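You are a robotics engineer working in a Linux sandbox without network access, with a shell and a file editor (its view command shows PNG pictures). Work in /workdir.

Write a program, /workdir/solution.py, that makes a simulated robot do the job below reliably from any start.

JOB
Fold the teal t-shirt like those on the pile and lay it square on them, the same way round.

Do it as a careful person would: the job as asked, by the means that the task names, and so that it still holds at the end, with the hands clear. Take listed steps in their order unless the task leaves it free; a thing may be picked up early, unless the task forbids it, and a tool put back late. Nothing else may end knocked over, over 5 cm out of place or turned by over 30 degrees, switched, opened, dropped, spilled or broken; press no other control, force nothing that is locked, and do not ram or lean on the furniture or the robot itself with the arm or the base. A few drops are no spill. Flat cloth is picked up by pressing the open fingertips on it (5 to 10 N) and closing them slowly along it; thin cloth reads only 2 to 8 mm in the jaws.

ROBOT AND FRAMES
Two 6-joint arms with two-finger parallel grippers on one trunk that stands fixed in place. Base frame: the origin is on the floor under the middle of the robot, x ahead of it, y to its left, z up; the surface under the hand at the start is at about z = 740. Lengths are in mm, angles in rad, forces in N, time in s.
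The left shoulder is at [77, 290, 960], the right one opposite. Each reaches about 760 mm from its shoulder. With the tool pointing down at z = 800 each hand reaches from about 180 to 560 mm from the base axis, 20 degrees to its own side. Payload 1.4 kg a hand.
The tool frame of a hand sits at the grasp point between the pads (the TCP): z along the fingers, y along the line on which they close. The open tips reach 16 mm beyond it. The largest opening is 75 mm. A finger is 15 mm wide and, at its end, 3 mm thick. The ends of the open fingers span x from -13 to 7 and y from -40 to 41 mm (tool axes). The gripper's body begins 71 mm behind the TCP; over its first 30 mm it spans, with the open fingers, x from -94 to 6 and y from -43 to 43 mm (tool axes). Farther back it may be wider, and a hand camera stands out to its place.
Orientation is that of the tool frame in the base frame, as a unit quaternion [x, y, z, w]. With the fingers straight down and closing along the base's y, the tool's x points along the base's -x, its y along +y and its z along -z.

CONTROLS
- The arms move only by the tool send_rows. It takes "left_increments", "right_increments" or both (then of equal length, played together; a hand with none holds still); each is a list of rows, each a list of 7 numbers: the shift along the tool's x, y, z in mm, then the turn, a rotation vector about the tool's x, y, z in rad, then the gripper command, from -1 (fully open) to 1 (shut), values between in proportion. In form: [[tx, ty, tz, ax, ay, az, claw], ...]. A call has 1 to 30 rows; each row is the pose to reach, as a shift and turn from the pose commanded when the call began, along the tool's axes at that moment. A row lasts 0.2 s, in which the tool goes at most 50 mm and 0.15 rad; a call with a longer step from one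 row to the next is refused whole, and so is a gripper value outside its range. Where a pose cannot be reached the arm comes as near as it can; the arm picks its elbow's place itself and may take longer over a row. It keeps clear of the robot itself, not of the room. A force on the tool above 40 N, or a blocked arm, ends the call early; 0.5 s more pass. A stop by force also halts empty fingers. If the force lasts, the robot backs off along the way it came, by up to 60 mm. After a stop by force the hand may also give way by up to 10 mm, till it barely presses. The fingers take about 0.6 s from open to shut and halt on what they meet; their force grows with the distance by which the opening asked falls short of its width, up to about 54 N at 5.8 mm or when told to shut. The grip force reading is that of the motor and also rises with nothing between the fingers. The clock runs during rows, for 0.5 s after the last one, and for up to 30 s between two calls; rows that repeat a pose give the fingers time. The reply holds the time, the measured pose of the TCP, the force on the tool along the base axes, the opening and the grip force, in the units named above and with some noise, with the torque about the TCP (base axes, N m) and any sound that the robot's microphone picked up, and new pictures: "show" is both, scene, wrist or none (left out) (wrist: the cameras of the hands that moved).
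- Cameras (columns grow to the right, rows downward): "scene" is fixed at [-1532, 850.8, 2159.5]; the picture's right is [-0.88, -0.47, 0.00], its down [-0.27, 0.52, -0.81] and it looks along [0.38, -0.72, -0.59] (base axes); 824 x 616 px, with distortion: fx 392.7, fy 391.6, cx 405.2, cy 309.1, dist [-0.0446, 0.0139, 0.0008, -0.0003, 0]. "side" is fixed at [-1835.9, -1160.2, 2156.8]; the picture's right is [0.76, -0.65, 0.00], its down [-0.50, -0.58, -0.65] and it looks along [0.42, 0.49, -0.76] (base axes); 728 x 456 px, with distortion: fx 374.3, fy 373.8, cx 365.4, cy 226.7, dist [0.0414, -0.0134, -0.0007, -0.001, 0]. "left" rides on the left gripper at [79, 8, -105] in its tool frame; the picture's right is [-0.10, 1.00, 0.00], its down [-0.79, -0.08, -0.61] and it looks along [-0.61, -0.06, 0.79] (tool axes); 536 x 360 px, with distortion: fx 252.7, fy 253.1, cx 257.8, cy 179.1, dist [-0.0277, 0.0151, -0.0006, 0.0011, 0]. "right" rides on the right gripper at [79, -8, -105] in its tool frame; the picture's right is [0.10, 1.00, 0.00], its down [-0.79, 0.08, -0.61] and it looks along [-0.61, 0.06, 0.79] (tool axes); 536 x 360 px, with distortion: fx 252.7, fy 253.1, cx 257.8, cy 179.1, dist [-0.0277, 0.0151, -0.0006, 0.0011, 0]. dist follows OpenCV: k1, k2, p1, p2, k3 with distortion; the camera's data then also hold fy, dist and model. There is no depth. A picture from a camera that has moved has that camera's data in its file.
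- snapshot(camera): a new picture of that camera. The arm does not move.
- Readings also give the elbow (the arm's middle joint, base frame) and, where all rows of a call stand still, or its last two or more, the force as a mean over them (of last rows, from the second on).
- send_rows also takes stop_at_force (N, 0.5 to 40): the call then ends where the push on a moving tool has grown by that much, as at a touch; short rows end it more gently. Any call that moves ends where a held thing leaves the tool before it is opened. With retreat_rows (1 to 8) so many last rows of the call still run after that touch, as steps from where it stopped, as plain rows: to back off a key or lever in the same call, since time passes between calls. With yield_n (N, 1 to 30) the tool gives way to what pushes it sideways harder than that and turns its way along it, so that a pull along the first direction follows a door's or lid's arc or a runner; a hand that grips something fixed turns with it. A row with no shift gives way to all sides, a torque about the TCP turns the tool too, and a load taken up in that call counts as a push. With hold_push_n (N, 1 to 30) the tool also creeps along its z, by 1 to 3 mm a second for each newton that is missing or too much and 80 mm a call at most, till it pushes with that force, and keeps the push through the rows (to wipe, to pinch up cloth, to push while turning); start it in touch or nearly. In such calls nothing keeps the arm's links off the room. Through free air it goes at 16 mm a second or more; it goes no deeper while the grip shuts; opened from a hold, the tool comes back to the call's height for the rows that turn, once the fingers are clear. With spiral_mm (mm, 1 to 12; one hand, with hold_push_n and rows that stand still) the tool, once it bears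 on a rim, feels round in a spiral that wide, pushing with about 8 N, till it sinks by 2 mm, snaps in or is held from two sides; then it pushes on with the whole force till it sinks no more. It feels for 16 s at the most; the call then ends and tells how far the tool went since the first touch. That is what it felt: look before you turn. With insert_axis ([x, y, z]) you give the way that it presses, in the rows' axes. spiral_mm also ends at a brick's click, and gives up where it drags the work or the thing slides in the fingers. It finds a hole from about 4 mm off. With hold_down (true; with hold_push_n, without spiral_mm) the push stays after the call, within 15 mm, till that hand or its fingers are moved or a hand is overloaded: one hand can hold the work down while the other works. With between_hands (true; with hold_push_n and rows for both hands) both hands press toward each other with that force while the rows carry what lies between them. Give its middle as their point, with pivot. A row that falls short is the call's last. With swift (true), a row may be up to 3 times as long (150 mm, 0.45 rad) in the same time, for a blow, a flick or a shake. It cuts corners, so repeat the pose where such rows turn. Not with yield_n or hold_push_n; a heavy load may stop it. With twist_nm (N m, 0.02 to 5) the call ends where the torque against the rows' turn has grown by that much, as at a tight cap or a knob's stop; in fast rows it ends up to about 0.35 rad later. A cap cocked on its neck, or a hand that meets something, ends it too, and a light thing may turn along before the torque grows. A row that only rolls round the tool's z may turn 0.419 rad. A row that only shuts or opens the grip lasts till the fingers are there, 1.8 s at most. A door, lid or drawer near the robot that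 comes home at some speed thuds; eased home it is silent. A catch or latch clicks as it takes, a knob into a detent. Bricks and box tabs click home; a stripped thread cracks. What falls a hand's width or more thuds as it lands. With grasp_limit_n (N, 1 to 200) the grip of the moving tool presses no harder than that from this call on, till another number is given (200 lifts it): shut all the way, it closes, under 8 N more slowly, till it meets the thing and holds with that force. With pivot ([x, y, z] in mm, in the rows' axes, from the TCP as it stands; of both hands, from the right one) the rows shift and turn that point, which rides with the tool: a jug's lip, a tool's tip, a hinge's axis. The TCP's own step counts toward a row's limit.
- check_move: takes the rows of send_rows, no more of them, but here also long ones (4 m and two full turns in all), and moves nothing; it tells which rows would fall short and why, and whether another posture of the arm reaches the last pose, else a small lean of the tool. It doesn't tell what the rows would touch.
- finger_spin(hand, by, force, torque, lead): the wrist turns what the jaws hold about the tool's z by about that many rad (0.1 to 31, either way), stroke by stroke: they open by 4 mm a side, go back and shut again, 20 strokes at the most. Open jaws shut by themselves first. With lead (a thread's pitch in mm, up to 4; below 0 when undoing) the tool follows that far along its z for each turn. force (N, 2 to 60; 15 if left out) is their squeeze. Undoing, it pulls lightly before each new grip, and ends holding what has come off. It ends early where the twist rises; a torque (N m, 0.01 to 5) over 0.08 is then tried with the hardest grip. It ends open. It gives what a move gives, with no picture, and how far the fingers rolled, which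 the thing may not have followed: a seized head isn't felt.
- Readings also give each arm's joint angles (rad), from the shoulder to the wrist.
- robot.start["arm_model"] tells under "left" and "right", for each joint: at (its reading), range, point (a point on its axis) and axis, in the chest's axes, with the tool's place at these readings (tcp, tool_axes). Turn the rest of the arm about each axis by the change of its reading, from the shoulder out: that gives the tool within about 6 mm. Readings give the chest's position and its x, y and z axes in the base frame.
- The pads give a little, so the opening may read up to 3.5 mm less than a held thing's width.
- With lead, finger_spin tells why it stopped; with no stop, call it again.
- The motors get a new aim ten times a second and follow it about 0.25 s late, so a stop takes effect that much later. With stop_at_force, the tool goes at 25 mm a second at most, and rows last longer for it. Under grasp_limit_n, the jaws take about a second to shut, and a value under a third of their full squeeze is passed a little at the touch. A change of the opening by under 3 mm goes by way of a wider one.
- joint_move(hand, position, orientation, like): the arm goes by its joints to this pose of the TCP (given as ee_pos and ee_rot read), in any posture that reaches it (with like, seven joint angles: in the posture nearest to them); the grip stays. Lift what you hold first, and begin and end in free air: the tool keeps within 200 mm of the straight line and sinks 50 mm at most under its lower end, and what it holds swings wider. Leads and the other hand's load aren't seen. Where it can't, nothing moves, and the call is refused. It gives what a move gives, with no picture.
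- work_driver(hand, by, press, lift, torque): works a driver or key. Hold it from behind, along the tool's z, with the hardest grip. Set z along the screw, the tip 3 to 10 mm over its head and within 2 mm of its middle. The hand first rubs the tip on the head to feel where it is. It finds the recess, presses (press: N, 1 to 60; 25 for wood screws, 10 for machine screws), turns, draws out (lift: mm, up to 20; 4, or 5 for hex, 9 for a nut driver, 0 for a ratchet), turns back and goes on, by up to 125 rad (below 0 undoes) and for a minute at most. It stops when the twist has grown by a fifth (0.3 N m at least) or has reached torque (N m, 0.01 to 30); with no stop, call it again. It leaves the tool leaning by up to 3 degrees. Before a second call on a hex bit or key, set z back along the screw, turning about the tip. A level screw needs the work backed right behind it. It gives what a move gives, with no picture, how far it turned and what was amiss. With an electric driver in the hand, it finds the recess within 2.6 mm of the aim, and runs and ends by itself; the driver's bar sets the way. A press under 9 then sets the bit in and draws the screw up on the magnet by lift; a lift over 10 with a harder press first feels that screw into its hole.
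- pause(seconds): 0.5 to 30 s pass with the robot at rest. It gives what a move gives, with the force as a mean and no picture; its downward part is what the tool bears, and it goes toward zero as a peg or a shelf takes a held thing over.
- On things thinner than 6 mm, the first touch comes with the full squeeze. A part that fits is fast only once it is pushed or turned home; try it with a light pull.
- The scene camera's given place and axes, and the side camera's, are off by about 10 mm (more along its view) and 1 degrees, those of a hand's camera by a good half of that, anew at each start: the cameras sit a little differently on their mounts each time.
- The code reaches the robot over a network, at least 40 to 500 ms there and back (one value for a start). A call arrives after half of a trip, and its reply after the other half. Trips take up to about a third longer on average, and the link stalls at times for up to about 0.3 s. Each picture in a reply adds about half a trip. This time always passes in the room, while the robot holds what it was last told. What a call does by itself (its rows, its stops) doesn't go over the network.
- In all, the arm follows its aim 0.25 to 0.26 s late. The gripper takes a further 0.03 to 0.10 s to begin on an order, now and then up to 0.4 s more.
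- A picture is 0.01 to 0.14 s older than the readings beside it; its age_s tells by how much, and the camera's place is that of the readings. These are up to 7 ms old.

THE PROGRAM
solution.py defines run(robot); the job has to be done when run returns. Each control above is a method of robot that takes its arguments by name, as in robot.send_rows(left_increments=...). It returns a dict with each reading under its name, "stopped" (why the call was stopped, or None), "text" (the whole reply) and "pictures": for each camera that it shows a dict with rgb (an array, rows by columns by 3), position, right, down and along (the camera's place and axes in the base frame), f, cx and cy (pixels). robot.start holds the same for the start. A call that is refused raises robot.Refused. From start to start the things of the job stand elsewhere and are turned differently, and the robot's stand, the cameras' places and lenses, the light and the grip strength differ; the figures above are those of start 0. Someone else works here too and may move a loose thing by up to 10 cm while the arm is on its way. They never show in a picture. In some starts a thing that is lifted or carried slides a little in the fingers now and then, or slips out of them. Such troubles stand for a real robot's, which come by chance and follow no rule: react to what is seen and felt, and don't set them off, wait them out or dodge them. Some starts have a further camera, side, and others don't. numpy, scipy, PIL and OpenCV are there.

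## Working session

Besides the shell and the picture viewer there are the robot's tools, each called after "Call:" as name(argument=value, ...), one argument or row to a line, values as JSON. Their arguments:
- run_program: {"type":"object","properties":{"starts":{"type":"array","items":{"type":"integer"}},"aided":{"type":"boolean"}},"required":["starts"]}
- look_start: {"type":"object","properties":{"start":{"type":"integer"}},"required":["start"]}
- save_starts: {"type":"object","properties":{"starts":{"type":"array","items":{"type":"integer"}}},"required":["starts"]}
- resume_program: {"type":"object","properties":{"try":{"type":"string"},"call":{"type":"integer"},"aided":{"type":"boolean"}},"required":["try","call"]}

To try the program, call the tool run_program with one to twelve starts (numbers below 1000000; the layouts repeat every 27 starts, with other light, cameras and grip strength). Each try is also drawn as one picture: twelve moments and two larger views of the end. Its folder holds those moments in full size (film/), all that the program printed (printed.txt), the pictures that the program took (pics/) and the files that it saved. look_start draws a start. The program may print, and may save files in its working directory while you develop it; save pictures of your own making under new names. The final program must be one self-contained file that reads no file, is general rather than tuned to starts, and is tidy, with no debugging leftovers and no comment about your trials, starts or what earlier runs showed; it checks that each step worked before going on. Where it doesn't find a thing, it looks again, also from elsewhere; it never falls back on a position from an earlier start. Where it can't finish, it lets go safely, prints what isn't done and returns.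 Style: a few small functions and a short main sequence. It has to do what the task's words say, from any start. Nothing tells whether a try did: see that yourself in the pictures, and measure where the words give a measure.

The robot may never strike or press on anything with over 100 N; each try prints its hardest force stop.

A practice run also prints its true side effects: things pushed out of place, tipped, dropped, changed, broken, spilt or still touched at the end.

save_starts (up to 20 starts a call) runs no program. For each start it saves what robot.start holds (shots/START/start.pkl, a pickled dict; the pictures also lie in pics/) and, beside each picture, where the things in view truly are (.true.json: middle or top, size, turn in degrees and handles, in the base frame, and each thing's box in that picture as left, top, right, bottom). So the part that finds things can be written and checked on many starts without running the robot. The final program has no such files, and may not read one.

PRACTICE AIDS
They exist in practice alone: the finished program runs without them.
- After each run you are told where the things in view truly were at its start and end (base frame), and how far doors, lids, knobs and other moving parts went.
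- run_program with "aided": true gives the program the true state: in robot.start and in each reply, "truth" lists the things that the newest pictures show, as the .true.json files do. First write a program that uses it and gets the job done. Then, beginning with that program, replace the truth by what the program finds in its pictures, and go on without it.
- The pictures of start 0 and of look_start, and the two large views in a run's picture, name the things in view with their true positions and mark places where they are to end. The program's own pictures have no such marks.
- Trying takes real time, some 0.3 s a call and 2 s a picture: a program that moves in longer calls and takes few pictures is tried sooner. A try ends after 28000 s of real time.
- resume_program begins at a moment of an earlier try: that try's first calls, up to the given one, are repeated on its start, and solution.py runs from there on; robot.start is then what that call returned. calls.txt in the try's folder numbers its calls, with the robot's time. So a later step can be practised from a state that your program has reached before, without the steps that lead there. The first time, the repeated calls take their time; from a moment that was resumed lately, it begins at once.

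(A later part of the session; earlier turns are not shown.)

View /workdir/dev/s.png

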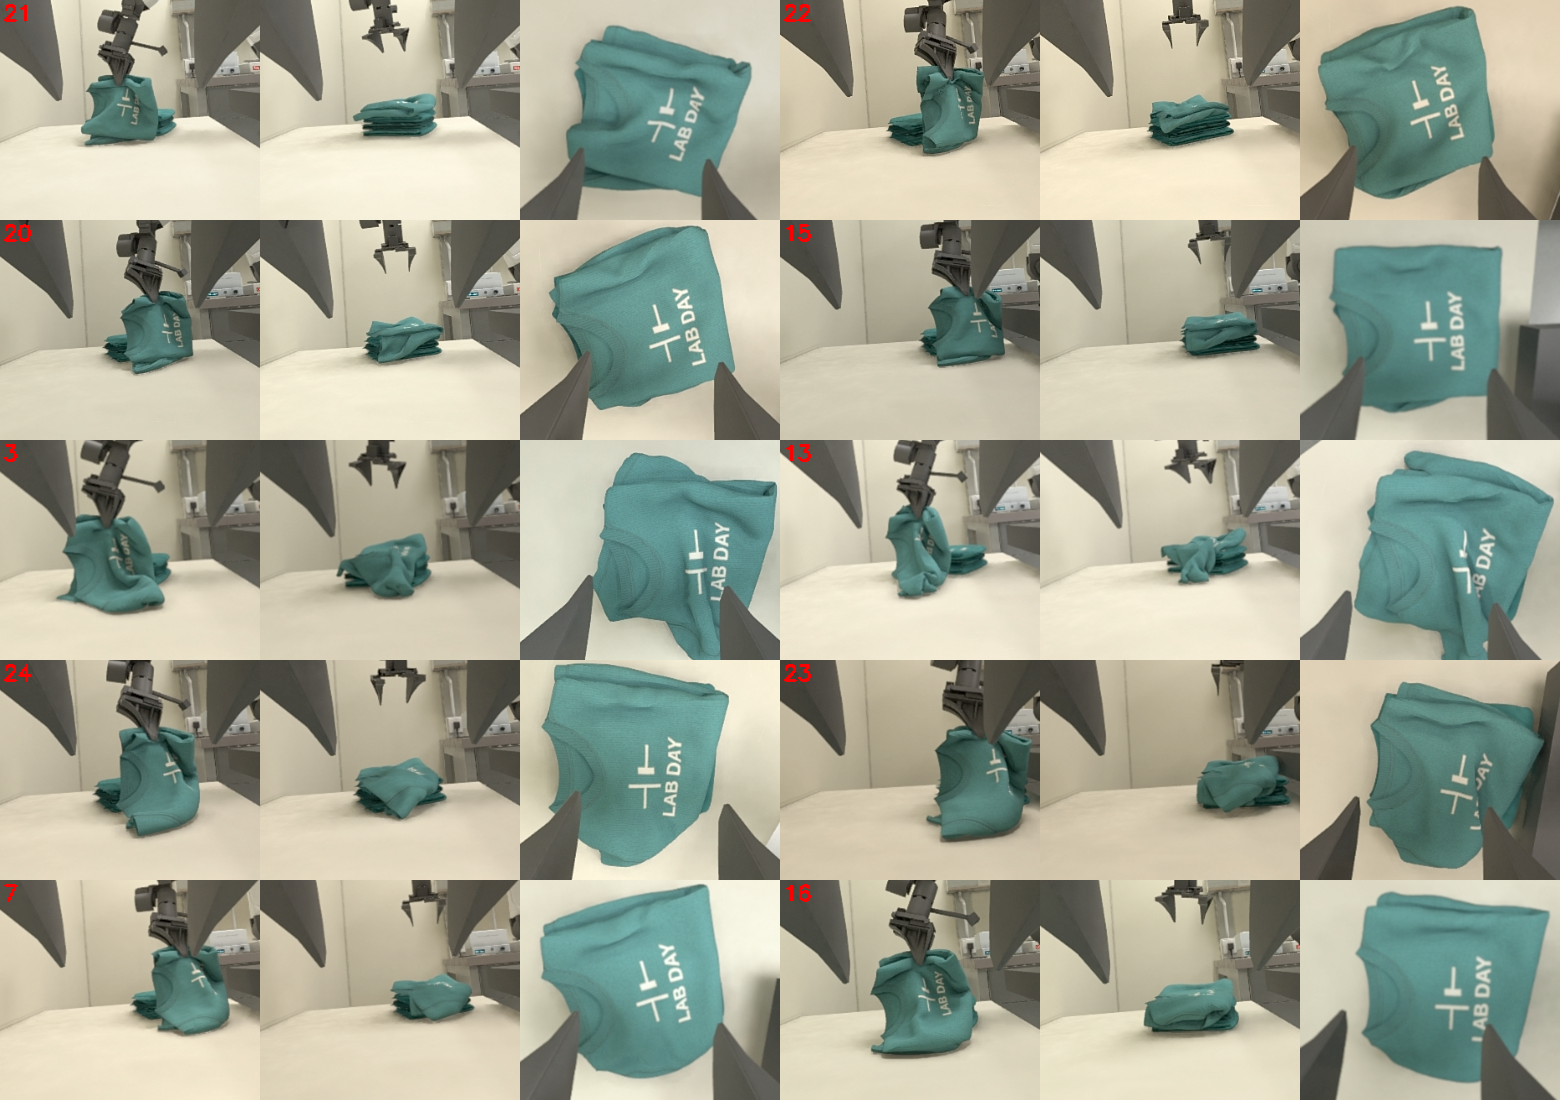

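```bash
cd /workdir; grep -v '^\[' runs/030_start5/log.txt | cut -c1-200 | sed -n '4,32p'; echo; grep -vE '^ +(fit|truth|locate|let_go|survey)' runs/030_start19/log.txt | cut -c1-230 | awk '/^<! press/{f=1} {b[NR]=$0} END{for(i=1;i<=NR;i++) if(b[i]~/^<! press/){for(j=i-24;j<i+3;j++) print b[j]; break}}'
```

```text
       survey l aim [420. 310. 935.] err [-0.6  0.6 -0. ] r aim [ 420. -230.  935.] err [-1.5 -1.4 -3.5]
    truth {'centre': [447.0, 59.0, 742.0], 'corners': [[214.0, -105.0, 742.0], [559.0, -195.0, 743.0], [565.0, 310.0, 743.0], [217.0, 228.0, 742.0]], 'top_z': 748.0}
< survey ['[213.8  69.3  -3.6]', [1, -1], 186.0, 0.0]
> draw_out
> slide
       slide l aim [605.5 165.  830. ] err [-1.5  0.3 -1.4] r aim [590.5 -74.5 830. ] err [-3.7  0.7 -0.3]
       slide l aim [605.5 165.  762. ] err [-8.6  1.7 -3.8] r aim [590.5 -74.5 762. ] err [-6.8 -1.5 -3.1]
> press
       press l aim [605.5 165.  738. ] err [ 3.8 -1.1 15.1] r aim [590.5 -74.5 738. ] err [1.2 1.3 6.9]
       press l aim [605.5 165.  738. ] err [ 5.  -1.4 15.5] r aim [590.5 -74.5 732.6] err [ 2.6  3.1 11.3]
       press l aim [605.5 165.  738. ] err [ 5.4 -1.5 15.7] r aim [590.5 -74.5 728. ] err [ 4.5  3.8 15.4]
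       press l aim [605.5 165.  738. ] err [ 5.7 -1.6 15.8] r aim [590.5 -74.5 724.9] err [ 5.4  4.2 18. ]
< press {'l': 2.0, 'r': 15.1}
       slide l aim [619.8 165.  738. ] err [ 7.8 -2.1 16.1] r aim [604.7 -74.5 724.9] err [ 8.4  5.2 18.7]
       slide l aim [619.8 165.  805. ] err [ 2.   0.8 -2.2] r aim [604.7 -74.5 805. ] err [ 4.4  0.7 -2.9]
> locate
       locate l aim [418.6 232.7 930. ] err [-1.  -0.1 -1.1] r aim [ 476.5 -121.6  930. ] err [-1.9 -0.5 -4.8]
    fit locate ['[230.7  75.2  -2.9 186.    0. ]', 'miss[ 2.  10.9 15.4]']
    truth {'centre': [467.0, 58.0, 742.0], 'corners': [[235.0, -108.0, 742.0], [582.0, -189.0, 742.0], [583.0, 305.0, 741.0], [236.0, 226.0, 742.0]], 'top_z': 747.0}
< locate ['[230.7  75.2  -2.9]', [1, -1], 186.0, 0.0]
< slide ['[230.7  75.2  -2.9]', [1, -1], 186.0, 0.0]
< draw_out ['[230.7  75.2  -2.9]', [1, -1], 186.0, 0.0]
> fold_side
       fold_side r aim [ 430. -400.  920.] err [-2.6 -1.5 -0.4] l aim [310. -22. 820.] err [-2.8  1.4  1.1]
> take_edge
       take_edge l aim [251.  -78.6 784.2] err [-2.2 -0.7  1.7]
    fit edge_shift ['[ 25.4 -16.6]', 'miss[ 0.1  0.4 12.7]']
<! take_edge the cloth's edge is not under the hand
<! fold_side the cloth's edge is not under the hand

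> survey
[1] send_rows t=1.6 real 4 l:[328.1, 190.9, 948.5] F[0.6, 0.3, 2.6] w74.8 r:[329.4, -109.0, 949.7] F[-0.7, 1.2, 1.7] w75.0
[2] send_rows t=4.4 real 5 l:[388.5, 281.8, 950.4] F[-2.4, 0.1, -1.8] w74.8 r:[388.4, -201.4, 950.7] F[-2.2, -0.3, -0.1] w75.0
[3] send_rows t=7.2 real 5 l:[417.7, 313.5, 948.4] F[-2.1, -0.1, -1.9] w74.8 r:[416.3, -233.3, 946.7] F[2.1, 0.3, -0.3] w75.0
< survey ['[205.9  46.9  19.9]', [1, -1], 186.0, 0.0]
> draw_out
> slide
[4] send_rows t=19.4 real 12 l:[542.8, 289.2, 851.2] F[-3.8, -0.7, -1.5] w19.9 r:[602.6, 52.1, 834.8] F[-3.6, -1.4, 0.5] w20.2
       slide l aim [526.8 291.1 830. ] err [-0.1  0.2 -0.6] r aim [608.7  65.5 830. ] err [-3.4 -0.5 -3.3]
[5] send_rows t=20.9 real 5 l:[539.3, 289.2, 782.9] F[0.7, 1.1, 0.6] w19.9 r:[600.6, 50.2, 764.9] F[-0.1, 0.1, 0.7] w20.2
       slide l aim [526.8 291.1 762. ] err [-4.8  0.1 -0.8] r aim [608.7  65.5 762. ] err [-4.7 -3.4 -4.1]
> press
[6] send_rows t=22.1 real 19 l:[542.1, 288.8, 760.9] F[-0.1, -0.1, 4.0] w19.9 r:[611.5, 56.5, 761.5] F[-3.7, -2.1, 3.5] w20.2
       press l aim [526.8 291.1 738. ] err [-2.3  0.2  1.3] r aim [608.7  65.5 738. ] err [ 6.6  4.2 17.8]
[7] send_rows t=23.1 real 16 l:[542.1, 288.8, 760.5] F[-0.1, -0.4, 5.7] w19.9 r:[613.9, 58.3, 761.1] F[-5.2, -2.8, 3.6] w20.2
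       press l aim [526.8 291.1 734. ] err [-2.   0.2  5.3] r aim [608.7  65.5 733.5] err [ 9.1  5.9 22.1]
[8] send_rows t=24.1 real 19 l:[542.1, 288.8, 760.5] F[-0.3, 0.0, 4.8] w19.9 r:[615.9, 59.6, 760.7] F[-4.6, -2.9, 5.1] w20.1
       press l aim [526.8 291.1 734. ] err [-2.   0.2  5.3] r aim [608.7  65.5 729.1] err [11.   7.  25.3]
[9] send_rows t=25.1 real 19 l:[542.4, 289.0, 760.1] F[1.4, 0.3, 5.7] w19.9 r:[616.0, 59.7, 760.8] F[-4.1, -3.0, 3.8] w20.2
       press l aim [526.8 291.1 730.8] err [-1.9  0.2  7.6] r aim [608.7  65.5 729.1] err [11.   7.  25.3]
[10] send_rows t=26.1 real 20 l:[542.4, 289.0, 760.0] F[0.4, -0.5, 6.1] w19.9 r:[618.1, 61.0, 760.6] F[-3.5, -3.7, 4.7] w20.1
       press l aim [526.8 291.1 730.8] err [-1.9  0.2  7.6] r aim [608.7  65.5 724.9] err [13.5  8.5 30.1]
[11] send_rows t=27.1 real 25 l:[542.4, 289.0, 760.0] F[0.9, 0.3, 7.6] w19.9 r:[619.6, 62.1, 760.2] F[-4.0, -3.1, 4.6] w20.1
       press l aim [526.8 291.1 730.8] err [-1.9  0.2  7.6] r aim [608.7  65.5 721.6] err [15.6  9.9 34.2]
<! press the fingers did not find the table
<! slide the fingers did not find the table
<! draw_out the fingers did not find the table
```

```bash
cd /workdir && wc -l src/*.py && cat src/a_head.py src/b_arms.py src/c_see.py
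```

```text
  112 src/a_head.py
  175 src/b_arms.py
  139 src/c_see.py
  113 src/d_find.py
  167 src/e_fold.py
   86 src/f_stack.py
  792 total
"""Folds the teal t-shirt like those on the pile and lays it square on them."""
from collections import namedtuple
from contextlib import suppress

import cv2
import numpy as np
from scipy.ndimage import gaussian_filter1d, map_coordinates
from scipy.optimize import least_squares
from scipy.spatial.transform import Rotation

TABLE = 740.0       # height of the work top, mm
TIP = 16.0          # the fingertips lie this far beyond the TCP
OPEN = 75.0         # widest opening of the jaws
PILE_TOP = 62.0     # height of the pile above the table
WORK_X = 240.0      # the hem lies this far ahead while the shirt is folded
UP = np.array([0.0, 0.0, 1.0])

# Half outlines as (along, across) in mm: the flat shirt from its hem, a folded one from its middle.
SHIRT_HALF = [(0, 166.5), (262, 166), (249, 203), (334, 257), (346.5, 252.5), (377.5, 200),
              (404, 150), (435, 70), (448, 52.5), (437, 30), (432, 0)]
FOLDED_HALF = [(-110, 0), (-109, 70), (-100, 85), (0, 90), (83, 92), (97, 68), (110, 49),
               (100, 28), (96, 0)]

Pose = namedtuple("Pose", "tip axes gap")       # fingertips' middle, tool axes, opening
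Camera = namedtuple("Camera", "matrix dist axes place")
View = namedtuple("View", "hand joints picture")


class Trouble(Exception):
    """A step that did not work."""


# ---------------------------------------------------------------- geometry

def turn(vector):
    """Rotation matrix of a rotation vector."""
    return cv2.Rodrigues(np.asarray(vector, float))[0]


def turn_between(a, b):
    """Rotation vector that takes the axes a to the axes b."""
    return Rotation.from_matrix(b @ a.T).as_rotvec()


def heading(degrees):
    return np.array([np.cos(np.radians(degrees)), np.sin(np.radians(degrees)), 0.0])


def pointing(yaw, lean=0.0, toward=None):
    """Tool axes: fingers down and turned by yaw, then with the tips leaning toward a heading."""
    tilt = np.radians(lean) * np.cross(heading(yaw if toward is None else toward), UP)
    return turn(tilt) @ turn(np.radians(yaw) * UP) @ np.diag([-1.0, 1.0, -1.0])


def tilted(yaw, ahead=0.0, leftward=0.0, roll=0.0):
    """Tool axes with the tips leaning ahead and to the left of a heading, rolled anticlockwise."""
    toward = yaw + np.degrees(np.arctan2(leftward, ahead))
    return pointing(yaw + roll, np.hypot(ahead, leftward), toward)


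def raised(pose, by, gap=None):
    return Pose(pose.tip + by * UP, pose.axes, pose.gap if gap is None else gap)


class Frame(namedtuple("Frame", "x y yaw")):
    """Where a thing lies: its origin and the heading of its collar."""

    def at(self, along, across, height=0.0):
        origin = np.array([self.x, self.y, TABLE + height])
        return origin + along * heading(self.yaw) + across * heading(self.yaw + 90)

    def local(self, points):
        axes = np.array([heading(self.yaw)[:2], heading(self.yaw + 90)[:2]])
        return (np.asarray(points)[..., :2] - [self.x, self.y]) @ axes.T


def joined(left, right):
    """A whole outline from its two halves."""
    right = np.array(right, float)
    return np.vstack([left, right[right[:, 1] > 0][::-1] * [1, -1]])


class Shirt(namedtuple("Shirt", "frame spread width start", defaults=((1, -1), 186.0, 0.0))):
    """The shirt on the table: its frame, the sides that are still spread out (1 left, -1 right),
    its width between the side folds, and how far along its near end lies."""

    def outline(self):
        folded = [(self.start, self.width / 2), (422, self.width / 2)] + SHIRT_HALF[-4:]
        return joined(*(SHIRT_HALF if side in self.spread else folded for side in (1, -1)))

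    @property
    def middle(self):
        return Frame(*self.frame.at((self.start + 445) / 2, 0)[:2], self.frame.yaw)

    def beyond(self, points):
        return outside(self.frame.local(points), self.outline())


def outside(points, outline):
    """Signed distance of points from an outline, positive outside it."""
    side = np.roll(outline, -1, 0) - outline
    offset = points[:, None] - outline
    share = np.clip((offset * side).sum(2) / (side * side).sum(1), 0, 1)
    distance = np.linalg.norm(offset - share[..., None] * side, axis=2).min(1)
    spans = (offset[..., 1] > 0) != (offset[..., 1] > side[:, 1])
    left = (side[:, 0] * offset[..., 1] - side[:, 1] * offset[..., 0]) * side[:, 1] > 0
    return np.where((spans & left).sum(1) % 2, -distance, distance)


SHIRT = joined(SHIRT_HALF, SHIRT_HALF)
FOLDED = joined(FOLDED_HALF, FOLDED_HALF)


# ---------------------------------------------------------------- arms

class Hand:
    """One arm: its kinematics, its calibration and the pose that it was last given."""
    JOINTS = [0, 1, 3, 4, 5, 6]
    FRICTION_LAG = np.radians([0.35, 1.2, 1.0, 0.8, 0.7, 0.7])

    def __init__(self, start, side):
        model = start["arm_model"][side]
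        chest, origin = np.array(start["chest axes"]).T, np.array(start["chest position"])
        self.side, self.sign = side, 1 if side == "left" else -1
        self.zero, self.range, points, axes = (
            np.array(model[key])[self.JOINTS] for key in ("at", "range", "point", "axis"))
        self.points, self.hinges = points @ chest.T + origin, axes @ chest.T
        self.tcp = chest @ model["tcp"] + origin
        self.tool = Rotation.from_matrix(chest @ np.array(model["tool_axes"]).T).as_matrix()
        self.offset = np.zeros(6)       # true joint angles less the read ones
        self.mount = np.zeros(6)        # turn and shift of the camera on its mount
        self.gap = OPEN
        self.taken_at = None            # where it last pinched the cloth
        self.restart(start)

    def restart(self, reply):
        """Takes the measured pose for the commanded one."""
        self.joints, self.lead = self.read_joints(reply), np.zeros(6)
        self.sent = self.forward(self.joints)[:2]

    def read_joints(self, reply):
        return np.array(reply[self.side + "_joint angles"])[self.JOINTS]

    def forward(self, joints):
        """TCP, tool axes, and the joints' points and axes."""
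        spin, shift, points, hinges = np.eye(3), np.zeros(3), [], []
        for point, hinge, angle in zip(self.points, self.hinges, joints - self.zero):
            points.append(spin @ point + shift)
            hinges.append(spin @ hinge)
            spin = spin @ turn(hinge * angle)
            shift = points[-1] - spin @ point
        return spin @ self.tcp + shift, spin @ self.tool, np.array(points), np.array(hinges)

    def pose_at(self, joints):
        tcp, axes = self.forward(joints + self.offset)[:2]
        return Pose(tcp + TIP * axes[:, 2], axes, self.gap)

    @property
    def pose(self):
        return self.pose_at(self.joints)

    def solve(self, pose, joints=None, margin=0.04):
        """The joint readings that truly give a pose, and by how much they miss it."""
        joints = self.joints if joints is None else joints
        low, high = self.range[:, 0] + margin, self.range[:, 1] - margin
        low[2], high[2] = 0.48, high[2] - 0.1       # the elbow stays well bent
        for _ in range(40):
            tcp, axes, points, hinges = self.forward(joints + self.offset)
            tip = tcp + TIP * axes[:, 2]
            miss = np.r_[pose.tip - tip, 100 * turn_between(axes, pose.axes)]
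            slopes = np.vstack([np.cross(hinges, tip - points).T, 100 * hinges.T])
            for _ in range(2):
                step = np.linalg.solve(slopes.T @ slopes + 30 * np.eye(6), slopes.T @ miss)
                slopes[:, ((joints <= low) & (step < 0)) | ((joints >= high) & (step > 0))] = 0
            longest = np.abs(step).max()
            joints = np.clip(joints + step * min(1, 0.3 / (longest + 1e-9)), low, high)
            if longest < 5e-4:
                break
        return joints, np.linalg.norm(miss)

    def reaching(self, tip, axes, gap, hinge=None, bent=0.95):
        """A pose at this point that leans about the hinge just enough to keep the elbow bent."""
        tip, leans = np.array(tip, float), np.arange(0, 66, 2)
        if hinge is None:
            hinge = np.cross(tip - self.points[0], UP)
        else:
            leans = sorted([*leans, *-leans[1:]], key=abs)
        for lean in np.radians(leans):
            pose = Pose(tip, turn(lean * hinge / np.linalg.norm(hinge)) @ axes, gap)
            joints, miss = self.solve(pose, self.zero, 0.1)
            if miss < 1 and joints[2] > bent:
                return pose
        raise Trouble(f"the {self.side} hand does not reach {np.round(tip)}")

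    def command(self, pose):
        """The pose to send for a true one: calibrated, and led so as to overcome friction."""
        joints = self.solve(pose)[0]
        self.lead = np.clip(self.lead + 4 * (joints - self.joints),
                            -self.FRICTION_LAG, self.FRICTION_LAG)
        self.joints, self.gap = joints, pose.gap
        return (*self.forward(joints + self.lead)[:2], pose.gap)

    def camera(self, view):
        """The camera of a view, where it truly was."""
        picture = view.picture
        read_tcp, read_axes = self.forward(view.joints)[:2]
        tcp, axes = self.forward(view.joints + self.offset)[:2]
        looks = np.array([picture["right"], picture["down"], picture["along"]]).T
        place = read_axes.T @ (picture["position"] - read_tcp) + self.mount[3:]
        matrix = np.array([[picture["f"], 0, picture["cx"]],
                           [0, picture.get("fy", picture["f"]), picture["cy"]], [0, 0, 1]])
        return Camera(matrix, np.array(picture.get("dist", np.zeros(5)), float),
                      axes @ turn(self.mount[:3]) @ read_axes.T @ looks, tcp + axes @ place)


def between(a, b, share):
    return Pose(a[0] + share * (b[0] - a[0]), turn(share * turn_between(a[1], b[1])) @ a[1],
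                a[2] + share * (b[2] - a[2]))


def rows_needed(a, b, step, spin):
    return int(np.ceil(max(np.linalg.norm(b[0] - a[0]) / step,
                           np.linalg.norm(turn_between(a[1], b[1])) / spin, 1e-6)))


class Arms:
    """Moves the two hands together through true poses."""

    def __init__(self, robot):
        self.robot, self.reply = robot, robot.start
        self.left, self.right = Hand(robot.start, "left"), Hand(robot.start, "right")
        self.hands = (self.left, self.right)

    def move(self, routes, step=32.0, rows=1, rest=0, look=False):
        """Leads each hand through its list of poses, `step` mm a row; returns its views if asked."""
        last = {hand: hand.pose for hand in routes}
        sent = {hand: [(*hand.sent, hand.gap)] for hand in routes}
        for goals in zip(*routes.values()):
            goals = dict(zip(routes, goals))
            count = max(rows, *(rows_needed(last[h], goals[h], step, 0.11) for h in routes))
            for k in range(1, count + 1):
                aims = {h: h.command(between(last[h], goals[h], k / count)) for h in routes}
                parts = max(rows_needed(sent[h][-1], aims[h], 48, 0.145) for h in routes)
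                for hand, path in sent.items():
                    path += [between(path[-1], aims[hand], (n + 1) / parts) for n in range(parts)]
            last = goals
        paths = {hand: path[1:] + path[-1:] * rest for hand, path in sent.items()}
        total = len(next(iter(paths.values())))
        for first in range(0, total, 30):
            self.send({hand: path[first:first + 30] for hand, path in paths.items()},
                      "wrist" if look and first + 30 >= total else "none")
        return self.views(routes) if look else None

    def send(self, paths, show):
        rows = {}
        for hand, path in paths.items():
            tcp, axes = hand.sent
            rows[hand.side + "_increments"] = [
                [*(axes.T @ (p - tcp)).tolist(), *(axes.T @ turn_between(axes, r)).tolist(),
                 float(np.clip(1 - 2 * gap / OPEN, -1, 1))] for p, r, gap in path]
            hand.sent = path[-1][:2]
        self.reply = self.robot.send_rows(show=show, **rows)
        if self.reply["stopped"] or "out of reach" in self.reply["text"]:
            for hand in paths:
                hand.restart(self.reply)
            raise Trouble(self.reply["stopped"] or "a hand could not get where it had to")

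    def views(self, hands):
        return [View(hand, hand.read_joints(self.reply), self.reply["pictures"][hand.side])
                for hand in hands]

    def settle(self):
        """Ties the robot's own aim to the pose that was last given; in free air only."""
        for hand in self.hands:
            with suppress(self.robot.Refused):
                self.reply = self.robot.joint_move(
                    hand=hand.side, position=hand.sent[0].tolist(),
                    orientation=Rotation.from_matrix(hand.sent[1]).as_quat().tolist())

    def other(self, hand):
        return self.right if hand is self.left else self.left

    def push(self, hand):
        return self.reply[hand.side + "_wrist_force"][2]

    def holds(self, hand):
        return hand.gap == 0 and self.reply[hand.side + "_gripper_width"] > 0.8

# ---------------------------------------------------------------- seeing

def tealness(rgb):
    smooth = cv2.GaussianBlur(rgb.astype(np.float32), (0, 0), 0.8)
    return (smooth[..., 1] - smooth[..., 0]) / (smooth[..., 1] + smooth[..., 0] + 10)


def cloth_mask(rgb):
    return cv2.morphologyEx((tealness(rgb) > 0.12).astype(np.uint8), cv2.MORPH_OPEN, np.ones((3, 3)))


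def cloth_edges(rgb):
    """For each teal patch, the sub-pixel points where it meets the bright table."""
    red, steps, patches = rgb[..., 0].astype(np.float32), np.arange(-5, 5.1, 0.5), []
    for contour in cv2.findContours(cloth_mask(rgb), cv2.RETR_EXTERNAL, cv2.CHAIN_APPROX_NONE)[0]:
        if len(contour) < 60:
            continue
        line = gaussian_filter1d(contour[:, 0].astype(float), 2, axis=0, mode="wrap")
        normal = (np.roll(line, -1, 0) - np.roll(line, 1, 0))[:, ::-1] * [-1, 1]
        normal /= np.linalg.norm(normal, axis=1, keepdims=True) + 1e-9
        probes = line[:, None] + normal[:, None] * steps[:, None]
        level = map_coordinates(red, [probes[..., 1], probes[..., 0]], order=1, mode="nearest")
        inner, outer = level[:, :3].mean(1), level[:, -4:].mean(1)
        dark = np.clip((outer[:, None] - level) / np.maximum(outer - inner, 1)[:, None], 0, 1)
        lit = np.where(line[:, 1] < 0.37 * len(red), 45, 90)    # lower down, dim may be a finger
        clear = ((outer > 1.7 * inner) & (outer > lit) & (line > 6).all(1)
                 & (line < [red.shape[1] - 7, red.shape[0] - 7]).all(1))
        if clear.sum() > 12:
            patches.append((line + normal * (0.5 * dark.sum(1) - 5.25)[:, None])[clear])
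    return patches


def rays(camera, pixels):
    """Lines of sight through pixels, in the camera's axes."""
    flat = cv2.undistortPoints(np.asarray(pixels, float).reshape(-1, 1, 2), camera.matrix, camera.dist)
    return np.c_[flat[:, 0], np.ones(len(flat))]


def on_level(camera, sights, height):
    """Where lines of sight meet the level `height` above the table."""
    sights = sights @ camera.axes.T
    return camera.place + sights * ((TABLE + height - camera.place[2]) / np.minimum(sights[:, 2:], -0.05))


def pixels_of(camera, points):
    local = (np.asarray(points, float) - camera.place) @ camera.axes
    flat = local[..., :2] / np.maximum(local[..., 2:], 1e-3)
    square = np.minimum((flat ** 2).sum(-1, keepdims=True), 4)
    flat = flat * (1 + camera.dist[0] * square + camera.dist[1] * square ** 2)
    return flat * np.diag(camera.matrix)[:2] + camera.matrix[:2, 2]


def fingertips(views):
    """Pixels of the two open fingertips: the tops of what is dark grey in all of a hand's views."""
    dark = np.all([(tealness(v.picture["rgb"]) < 0.08) & (v.picture["rgb"].max(2) < 110)
                   for v in views], axis=0)
    dark = np.argwhere(cv2.morphologyEx(dark.astype(np.uint8), cv2.MORPH_OPEN, np.ones((3, 3))))[:, ::-1]
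    hand, tips = views[0].hand, []
    pose = hand.pose_at(views[0].joints)
    for side in (-1, 1):
        expected = pixels_of(hand.camera(views[0]), pose.tip + side * 40 * pose.axes[:, 1])
        near = dark[(np.abs(dark - expected) < 55).all(1)]
        if not len(near):
            raise Trouble("the fingers do not show in the hand's camera")
        top = near[:, 1].min()
        tips.append((near[near[:, 1] <= top + 2, 0].mean(), top - 0.5))
    return np.array(tips)


def thinned(points, most):
    return points[np.linspace(0, len(points) - 1, min(most, len(points))).astype(int)]


def edge_sights(view, wanted, height, most=60):
    """Lines of sight to the edges of those teal patches whose points on the level are `wanted`."""
    camera = view.hand.camera(view)
    patches = [rays(camera, patch) for patch in cloth_edges(view.picture["rgb"])]
    patches = [p for p in patches if wanted(on_level(camera, p, height))]
    return thinned(np.vstack(patches), most) if patches else np.zeros((0, 3))


def guess_shirt(views):
    """The flat shirt's rough place: where its outline best meets the teal edges."""
    points = thinned(np.vstack([on_level(v.hand.camera(v), edge_sights(v, len, 3), 3) for v in views]), 200)
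    points = points[np.linalg.norm(points[:, :2], axis=1) < 1000]
    if len(points) < 40:
        return None
    middle = np.median(points, axis=0)
    fits = []
    for yaw in range(0, 360, 30):
        for aside in (0, 150):
            origin = middle - 240 * heading(yaw) + aside * heading(90)
            fits.append(least_squares(lambda x: outside(Frame(*x).local(points), SHIRT), [*origin[:2], yaw],
                                      loss="cauchy", f_scale=25, max_nfev=15))
    x, y, yaw = min(fits, key=lambda fit: fit.cost).x
    return Frame(x, y, (yaw + 180) % 360 - 180)


def shirt_sights(view, shirt, slack):
    return edge_sights(view, lambda p: np.median(outside(shirt.local(p), SHIRT)) < slack, 3)


def outline_misses(view, sights, shirt):
    camera = view.hand.camera(view)
    points = on_level(camera, sights, 3)
    return outside(shirt.local(points), SHIRT) * 300 / np.linalg.norm(points - camera.place, axis=1)


def calibrate(hands, views, shirt):
    """Fits the joints' offsets, the cameras' mounts and the shirt's place to all the views.

    Returns the shirt's frame and the worst view's miss in mm."""
    scale = np.r_[[0.045] * 6, [0.01] * 3, [7.0] * 3]
    own = {hand: [v for v in views if v.hand is hand] for hand in hands}
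    tips = {hand: rays(hand.camera(own[hand][0]), fingertips(own[hand])) for hand in hands}
    sights = [shirt_sights(view, shirt, 60) for view in views]

    def misses(x, spread):
        terms = [x[:24]]
        for hand, part in zip(hands, x[:24].reshape(2, 12)):
            hand.offset, hand.mount = np.split(part * scale, 2)
            view = own[hand][-1]
            camera, pose = hand.camera(view), hand.pose_at(view.joints)
            place, ways = (camera.place - pose.tip) @ pose.axes, tips[hand] @ camera.axes.T @ pose.axes
            found = (place - ways * place[2] / ways[:, 2:])[:, :2]
            terms.append(2 * (found - [[2.5, -40.3], [2.5, 40.3]]).ravel())
            terms.append((pose.tip - TIP * pose.axes[:, 2] - hand.forward(view.joints)[0]) / 6)
        edge = np.concatenate([outline_misses(v, s, Frame(*x[24:])) for v, s in zip(views, sights)])
        return np.concatenate(terms + [np.sign(edge) * np.sqrt(np.log1p((edge / spread) ** 2))])

    x = np.r_[np.zeros(24), shirt]
    for spread in (25, 6, 2):
        x = least_squares(misses, x, args=(spread,), max_nfev=10).x
    misses(x, 2)
    shirt = Frame(*x[24:])
    return shirt, max(np.median(np.abs(outline_misses(v, s, shirt))) if len(s) > 20 else np.inf
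                      for v, s in zip(views, sights))
```

```bash
cd /workdir && cat src/d_find.py src/e_fold.py
```

```text
def survey(arms):
    """Looks at the flat shirt from several sides and calibrates the arms on it."""
    middle, others = 40.0, [220.0, -140.0, 40.0]
    while others:
        views = []
        for x, y, yaw, lean in ((330, 150, 0, 0), (390, 240, 45, 0), (420, 270, 90, 10)):
            views += arms.move({h: [h.reaching([x, middle + h.sign * y, 935], pointing(-h.sign * yaw, lean), OPEN)]
                                for h in arms.hands}, rest=2, look=True)
        middle, frame = others.pop(0), guess_shirt(views)
        if frame is not None:
            frame, miss = calibrate(arms.hands, views, frame)
            if miss < 2.5:
                return Shirt(frame)
            middle = np.clip(frame.at(220, 0)[1], -140, 220)
    raise Trouble("no flat teal shirt is to be seen")


def edge_points(view, height, wanted=len, most=150):
    """The edges of the wanted teal patches, put on the level `height` above the table."""
    return on_level(view.hand.camera(view), edge_sights(view, wanted, height, most), height)


def fitted(misses, guess, spreads=(20, 3)):
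    """Robust least squares from coarse to fine; returns the values and their misses."""
    for spread in spreads:
        fit = least_squares(misses, guess, loss="cauchy", f_scale=spread, max_nfev=25)
        guess = fit.x
    return fit.x, np.abs(fit.fun)


def overview(arms, shirt):
    """The shirt's edge points from two views, from each those on the side that faces the camera."""
    frame, middle, kept = shirt.frame, 220 + shirt.start / 3, []
    poses = {h: [h.reaching(frame.at(middle - h.sign * 40, h.sign * 175, 190),
                            pointing(frame.yaw - h.sign * 90), OPEN)] for h in arms.hands}
    for view in arms.move(poses, rest=2, look=True):
        points = edge_points(view, 3 if view.hand.sign in shirt.spread else 6,
                             lambda p: np.percentile(shirt.beyond(p), 30) < 45, 300)
        kept.append(points[view.hand.sign * frame.local(points)[:, 1] > -15])
    return thinned(np.vstack(kept), 300)


def locate(arms, shirt):
    """Finds the shirt anew, and checks that it is folded as far as it is thought to be."""
    def placed(x):
        return Shirt(Frame(*x[:3]), shirt.spread, *x[3:])

    known = np.array([*shirt.frame, shirt.width, shirt.start])
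    guess = known
    for _ in range(3):
        points = overview(arms, placed(guess))
        if len(points) < 80:
            guess = known + [60, 0, 0, 0, 0]
            continue
        x, miss = fitted(lambda x: np.r_[placed(x).beyond(points), (x - known)[3:] / 4], guess, (50, 15, 3))
        found, moved, guess = placed(x), np.linalg.norm((x - guess)[:2]), x
        if np.median(miss) < 4.5 and np.percentile(miss, 90) < 35 and moved < 40:
            loose = ~np.isin(np.sign(found.frame.local(points)[:, 1]), shirt.spread) & (found.beyond(points) > 35)
            if loose.sum() > 12 or np.abs(x - known)[3:].max() > 45:
                raise Trouble("a fold is not where it should be")
            return found
        if np.linalg.norm((x - known)[:2]) > 160:
            guess = known
    raise Trouble("the shirt does not lie as expected")


def edge_shift(view, shirt, spot, height):
    """By how much the cloth's edges round a spot lie off where they are thought to be."""
    points = edge_points(view, height, most=1000)
    points = thinned(points[np.linalg.norm(points - spot, axis=1) < 75], 120)
    if len(points) >= 30:
        shift, miss = fitted(lambda x: np.r_[shirt.beyond(points[:, :2] - x), 0.5 * x], [0.0, 0.0])
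        if np.median(miss) < 5 and np.linalg.norm(shift) < 30:
            return np.r_[shift, 0]
    raise Trouble("the cloth's edge is not under the hand")


def fit_pile(points, guesses):
    """The pile's frame that brings the most points onto its outline, and their number."""
    fits = [fitted(lambda x: outside(Frame(*x).local(points), FOLDED), guess) for guess in guesses]
    (x, y, yaw), miss = min(fits, key=lambda fit: np.log1p((fit[1] / 3) ** 2).sum())
    return Frame(x, y, (yaw + 180) % 360 - 180), (miss < 5).sum()


def over_pile(hand, pile):
    """A pose from which the hand's camera sees the whole pile from above."""
    tip = pile.at(-5, -hand.sign * 5, 270)
    way = tip - hand.points[0]
    yaw = hand.sign * np.clip(hand.sign * pile.yaw, hand.sign * np.degrees(np.arctan2(way[1], way[0])) - 20, 45)
    return hand.reaching(tip, tilted(yaw, 0, hand.sign * 20, -hand.sign * 90), OPEN, heading(yaw - 90))


def find_pile(arms, shirt):
    """The hand on the pile's side, and the pile's frame as seen from right above it."""
    def apart(points):
        return np.median(shirt.beyond(points)) > 70 and np.ptp(points, axis=0).max() < 400

    for hand, y in [(hand, y) for y in (390, 520, 270) for hand in arms.hands[::-1]]:
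        pile = Frame(380, hand.sign * y, 0)
        for look in range(4):
            view = arms.move({hand: [over_pile(hand, pile)]}, rest=2, look=True)[0]
            points = edge_points(view, 48, apart)
            if len(points) < 60:
                break
            middle, last = (points.min(0) + points.max(0))[:2] / 2, pile
            pile, count = fit_pile(points, [(*middle, yaw) for yaw in range(0, 360, 45)])
            if count < 0.6 * len(points):
                pile = Frame(*middle, 0)
            elif look and np.hypot(*last.local(middle)) < 40:
                return hand, pile
    raise Trouble("the pile is not to be seen")


# ---------------------------------------------------------------- gripping

def press(arms, poses, force=7.0):
    """Lowers the fingertips till they bear on the table; returns how deep each hand is aimed."""
    depth = {hand: 2.0 for hand in poses}
    for _ in range(6):
        arms.move({h: [raised(poses[h], -depth[h])] for h in poses}, step=14, rest=1)
        lacking = {h: force - arms.push(h) for h in poses if force - arms.push(h) > 2}
        if not lacking:
            return depth
        for hand in lacking:
            depth[hand] += min(lacking[hand] + 1, 7)
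    raise Trouble("the fingers did not find the table")


def check_grips(arms, hands):
    if not all(arms.holds(hand) for hand in hands):
        raise Trouble("the cloth is not in the fingers")


def take_edge(arms, shirt, grips, span=45.0, bite=36.0, height=3.0):
    """Pinches the cloth across its edge: one finger comes down beside it, the other on it.

    `grips` gives each hand's pose at the edge and the way into the cloth. Returns by how much
    each hand found the edge shifted."""
    shift = {hand: 0.0 for hand in grips}

    def at(hand, gap, inside):
        pose, inward = grips[hand]
        slope = abs(pose.axes[2, 1])
        way = inward * np.sqrt(1 - slope ** 2) + slope * UP
        return Pose(pose.tip + shift[hand] + inside * inward + gap / 2 * way, pose.axes, gap)

    views = arms.move({h: [raised(at(h, span, -9), 40 + height)] for h in grips}, rest=2, look=True)
    shift.update({v.hand: edge_shift(v, shirt, grips[v.hand][0].tip, height) for v in views})
    arms.move({h: [raised(at(h, span, -9), 20)] for h in grips})
    depth = press(arms, {h: at(h, span, -9) for h in grips})
    for hand in grips:
        hand.taken_at = at(hand, 0, bite - 8)
    arms.move({h: [raised(at(h, 0, bite), -depth[h])] for h in grips}, rows=6, rest=1)
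    check_grips(arms, grips)
    return shift


def stand_by(hand):
    return Pose(np.array([380, hand.sign * 300, 920.0]), pointing(0), OPEN)


def slide(arms, shirt, strokes):
    """Presses on the shirt and pushes it over the table, each hand from its first pose to its second."""
    arms.move({h: [raised(strokes[h][0], 90) if h in strokes else stand_by(h)] for h in arms.hands})
    arms.move({h: [raised(start, 22)] for h, (start, _) in strokes.items()})
    depth = press(arms, {h: start for h, (start, _) in strokes.items()})
    arms.move({h: [raised(end, -depth[h])] for h, (_, end) in strokes.items()}, step=14, rest=1)
    arms.move({h: [raised(end, 20), raised(end, 65)] for h, (_, end) in strokes.items()})
    x, y, _ = np.mean([end.tip - start.tip for start, end in strokes.values()], axis=0)
    return locate(arms, shirt._replace(frame=Frame(*np.add(shirt.frame, [x, y, 0]))))


def swing(arms, routes, step):
    """Carries a flap over. If a hand loses it past the top, the other still lays it down."""
    try:
        arms.move(routes, step)
    except Trouble:
        arms.move({hand: route[-2:] for hand, route in routes.items()}, step)


def brush_off(hand, way):
    """The poses that let a flap go and stroke its end flat in the direction `way`."""
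    return [hand.reaching(hand.pose.tip + ahead * way + up * UP, hand.pose.axes, 24)
            for ahead, up in ((8, 9), (36, 9), (30, 50))]


def let_go(arms):
    """Lays back whatever is held, opens the hands and takes them up and apart."""
    held = [hand for hand in arms.hands if arms.holds(hand) and hand.taken_at is not None]
    with suppress(Trouble):
        if held:
            arms.move({h: [between(h.pose, raised(h.taken_at, 60), 0.5), raised(h.taken_at, 10)] for h in held}, 20)
    for lift, rows in ((8, 3), (70, 1)):
        with suppress(Trouble):
            arms.move({h: [raised(h.pose, lift * (h.pose.tip[2] < 900), max(h.gap, 24))] for h in arms.hands}, rows=rows)
    for hand in sorted(arms.hands, key=lambda h: h.sign * h.pose.tip[1]):
        with suppress(Trouble):
            arms.move({hand: [Pose(np.array([350, hand.sign * 190, 920.0]), pointing(0), OPEN)]})
    arms.settle()


# ---------------------------------------------------------------- the steps

def draw_out(arms, shirt):
    """Slides the shirt away from the trunk by its shoulders, if its hem is too near to fold."""
    if shirt.frame.x > WORK_X - 24:
        return shirt
    way = np.array([WORK_X - 12 - shirt.frame.x, 0, 0])
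    ends = {h: h.reaching(shirt.frame.at(385, h.sign * 120) + way, pointing(0), 20) for h in arms.hands}
    shirt = slide(arms, shirt, {h: (end._replace(tip=end.tip - way), end) for h, end in ends.items()})
    if shirt.frame.x < WORK_X - 32:
        raise Trouble("the shirt did not slide")
    return shirt


def fold_side(arms, shirt):
    """Folds a side in with its sleeve: the hand of that side takes the cuff, the other reaches
    across for the hem's corner. As they lift, they draw the shirt squarely before the robot."""
    frame = shirt.frame
    side = min(shirt.spread, key=lambda s: frame.at(0, s * 166) @ [-0.5, s, 0])
    near, far = arms.hands[::side]
    goal = Frame(WORK_X, side * (50 if len(shirt.spread) == 2 else 8), 0)
    along = {near: 330, far: 28 + max(0, 208 - frame.at(28, side * 150)[0])}
    edge, crease, shift = {near: 254.5, far: 166}, 87, {near: 0.0, far: 0.0}

    def at(hand, frame, across, height, lean, roll=0.0):
        tip = frame.at(along[hand], side * across, height) + shift[hand]
        back, bent = (np.interp(tip[0], [235, 290], [-13, -5]), 0.62) if hand is far else (0, 0.95)
        return hand.reaching(tip, tilted(frame.yaw, back, side * lean, side * roll), 0, bent=bent)

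    def swung(hand, frame, angle):
        out, up, _ = (edge[hand] - 30 - crease) * heading(angle)
        share = angle / 180
        lean, roll = (36, 0) if hand is far else (-14 * share, 10 - 35 * share)
        return at(hand, frame, crease + out, 8 + 0.8 * up + 10 * share, lean, roll)

    hem, cuff = at(far, frame, edge[far], 0, -3), at(near, frame, edge[near], 0, -6, 10)
    arms.move({near: [Pose(np.array([430, side * 400, 920.0]), pointing(0), 45)],
               far: [Pose(np.array([310, hem.tip[1] - side * 70, 820.0]), hem.axes, 45)]})
    shift.update(take_edge(arms, shirt, {far: (hem, heading(frame.yaw - side * 90))}))
    arms.move({far: [raised(far.pose, 18), at(far, frame, edge[far] - 38, 14, 36)]})
    arms.move({near: [raised(cuff, 130, 45)]})
    shift.update(take_edge(arms, shirt, {near: (cuff, heading(frame.yaw - side * 80))}))
    partway = Frame(*(0.7 * np.array(frame) + 0.3 * np.array(goal)))
    arms.move({h: [swung(h, frame, 12), swung(h, partway, 26), swung(h, goal, 26), swung(h, goal, 50),
                   swung(h, goal, 70)] for h in along}, step=20)
    check_grips(arms, along)
    swing(arms, {h: [swung(h, goal, angle) for angle in (90, 110, 125, 140, 155, 170, 180)] for h in along}, 25)
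    arms.move({h: [raised(h.pose, 3, 24)] for h in along}, rows=3)
    arms.move({far: [far.pose._replace(tip=far.pose.tip - 50 * far.pose.axes[:, 2]),
                     Pose(np.array([320, -side * 170, 860.0]), pointing(0), OPEN)]})
    with suppress(Trouble):
        arms.move({near: brush_off(near, heading(goal.yaw - side * 90))}, step=16)
    return locate(arms, shirt._replace(frame=goal, spread=tuple(s for s in shirt.spread if s != side)))


def fold_in_half(arms, shirt):
    """Takes the hem in both hands and lays it just short of the collar."""
    frame, hem, landing = shirt.frame, shirt.start, 418

    def at(hand, along, height):
        return hand.reaching(frame.at(along, hand.sign * 62, height),
                             tilted(frame.yaw, 0, -hand.sign * 28, -hand.sign * 90), 0)

    def swung(hand, angle):
        back, up, _ = ((landing - hem) / 2 - 30) * heading(angle)
        return at(hand, (landing + hem) / 2 - back, 10 + 0.75 * up + 24 * angle / 180)

    grips = {h: (at(h, hem, 0), heading(frame.yaw)) for h in arms.hands}
    arms.move({h: [Pose(pose.tip + [70, h.sign * 20, 90], pose.axes, 45)] for h, (pose, _) in grips.items()})
    take_edge(arms, shirt, grips, height=6)
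    arms.move({h: [swung(h, angle) for angle in (5, 20, 40, 60, 80, 100)] for h in grips}, step=28)
    check_grips(arms, grips)
    swing(arms, {h: [swung(h, angle) for angle in (120, 140, 160, 170, 180)] for h in grips}, 28)
    arms.move({h: [raised(h.pose, 3, 24)] for h in grips}, rows=3)
    with suppress(Trouble):
        arms.move({h: brush_off(h, heading(frame.yaw)) for h in grips}, step=16)
    return locate(arms, shirt._replace(start=(landing + hem) / 2 + 10))
```

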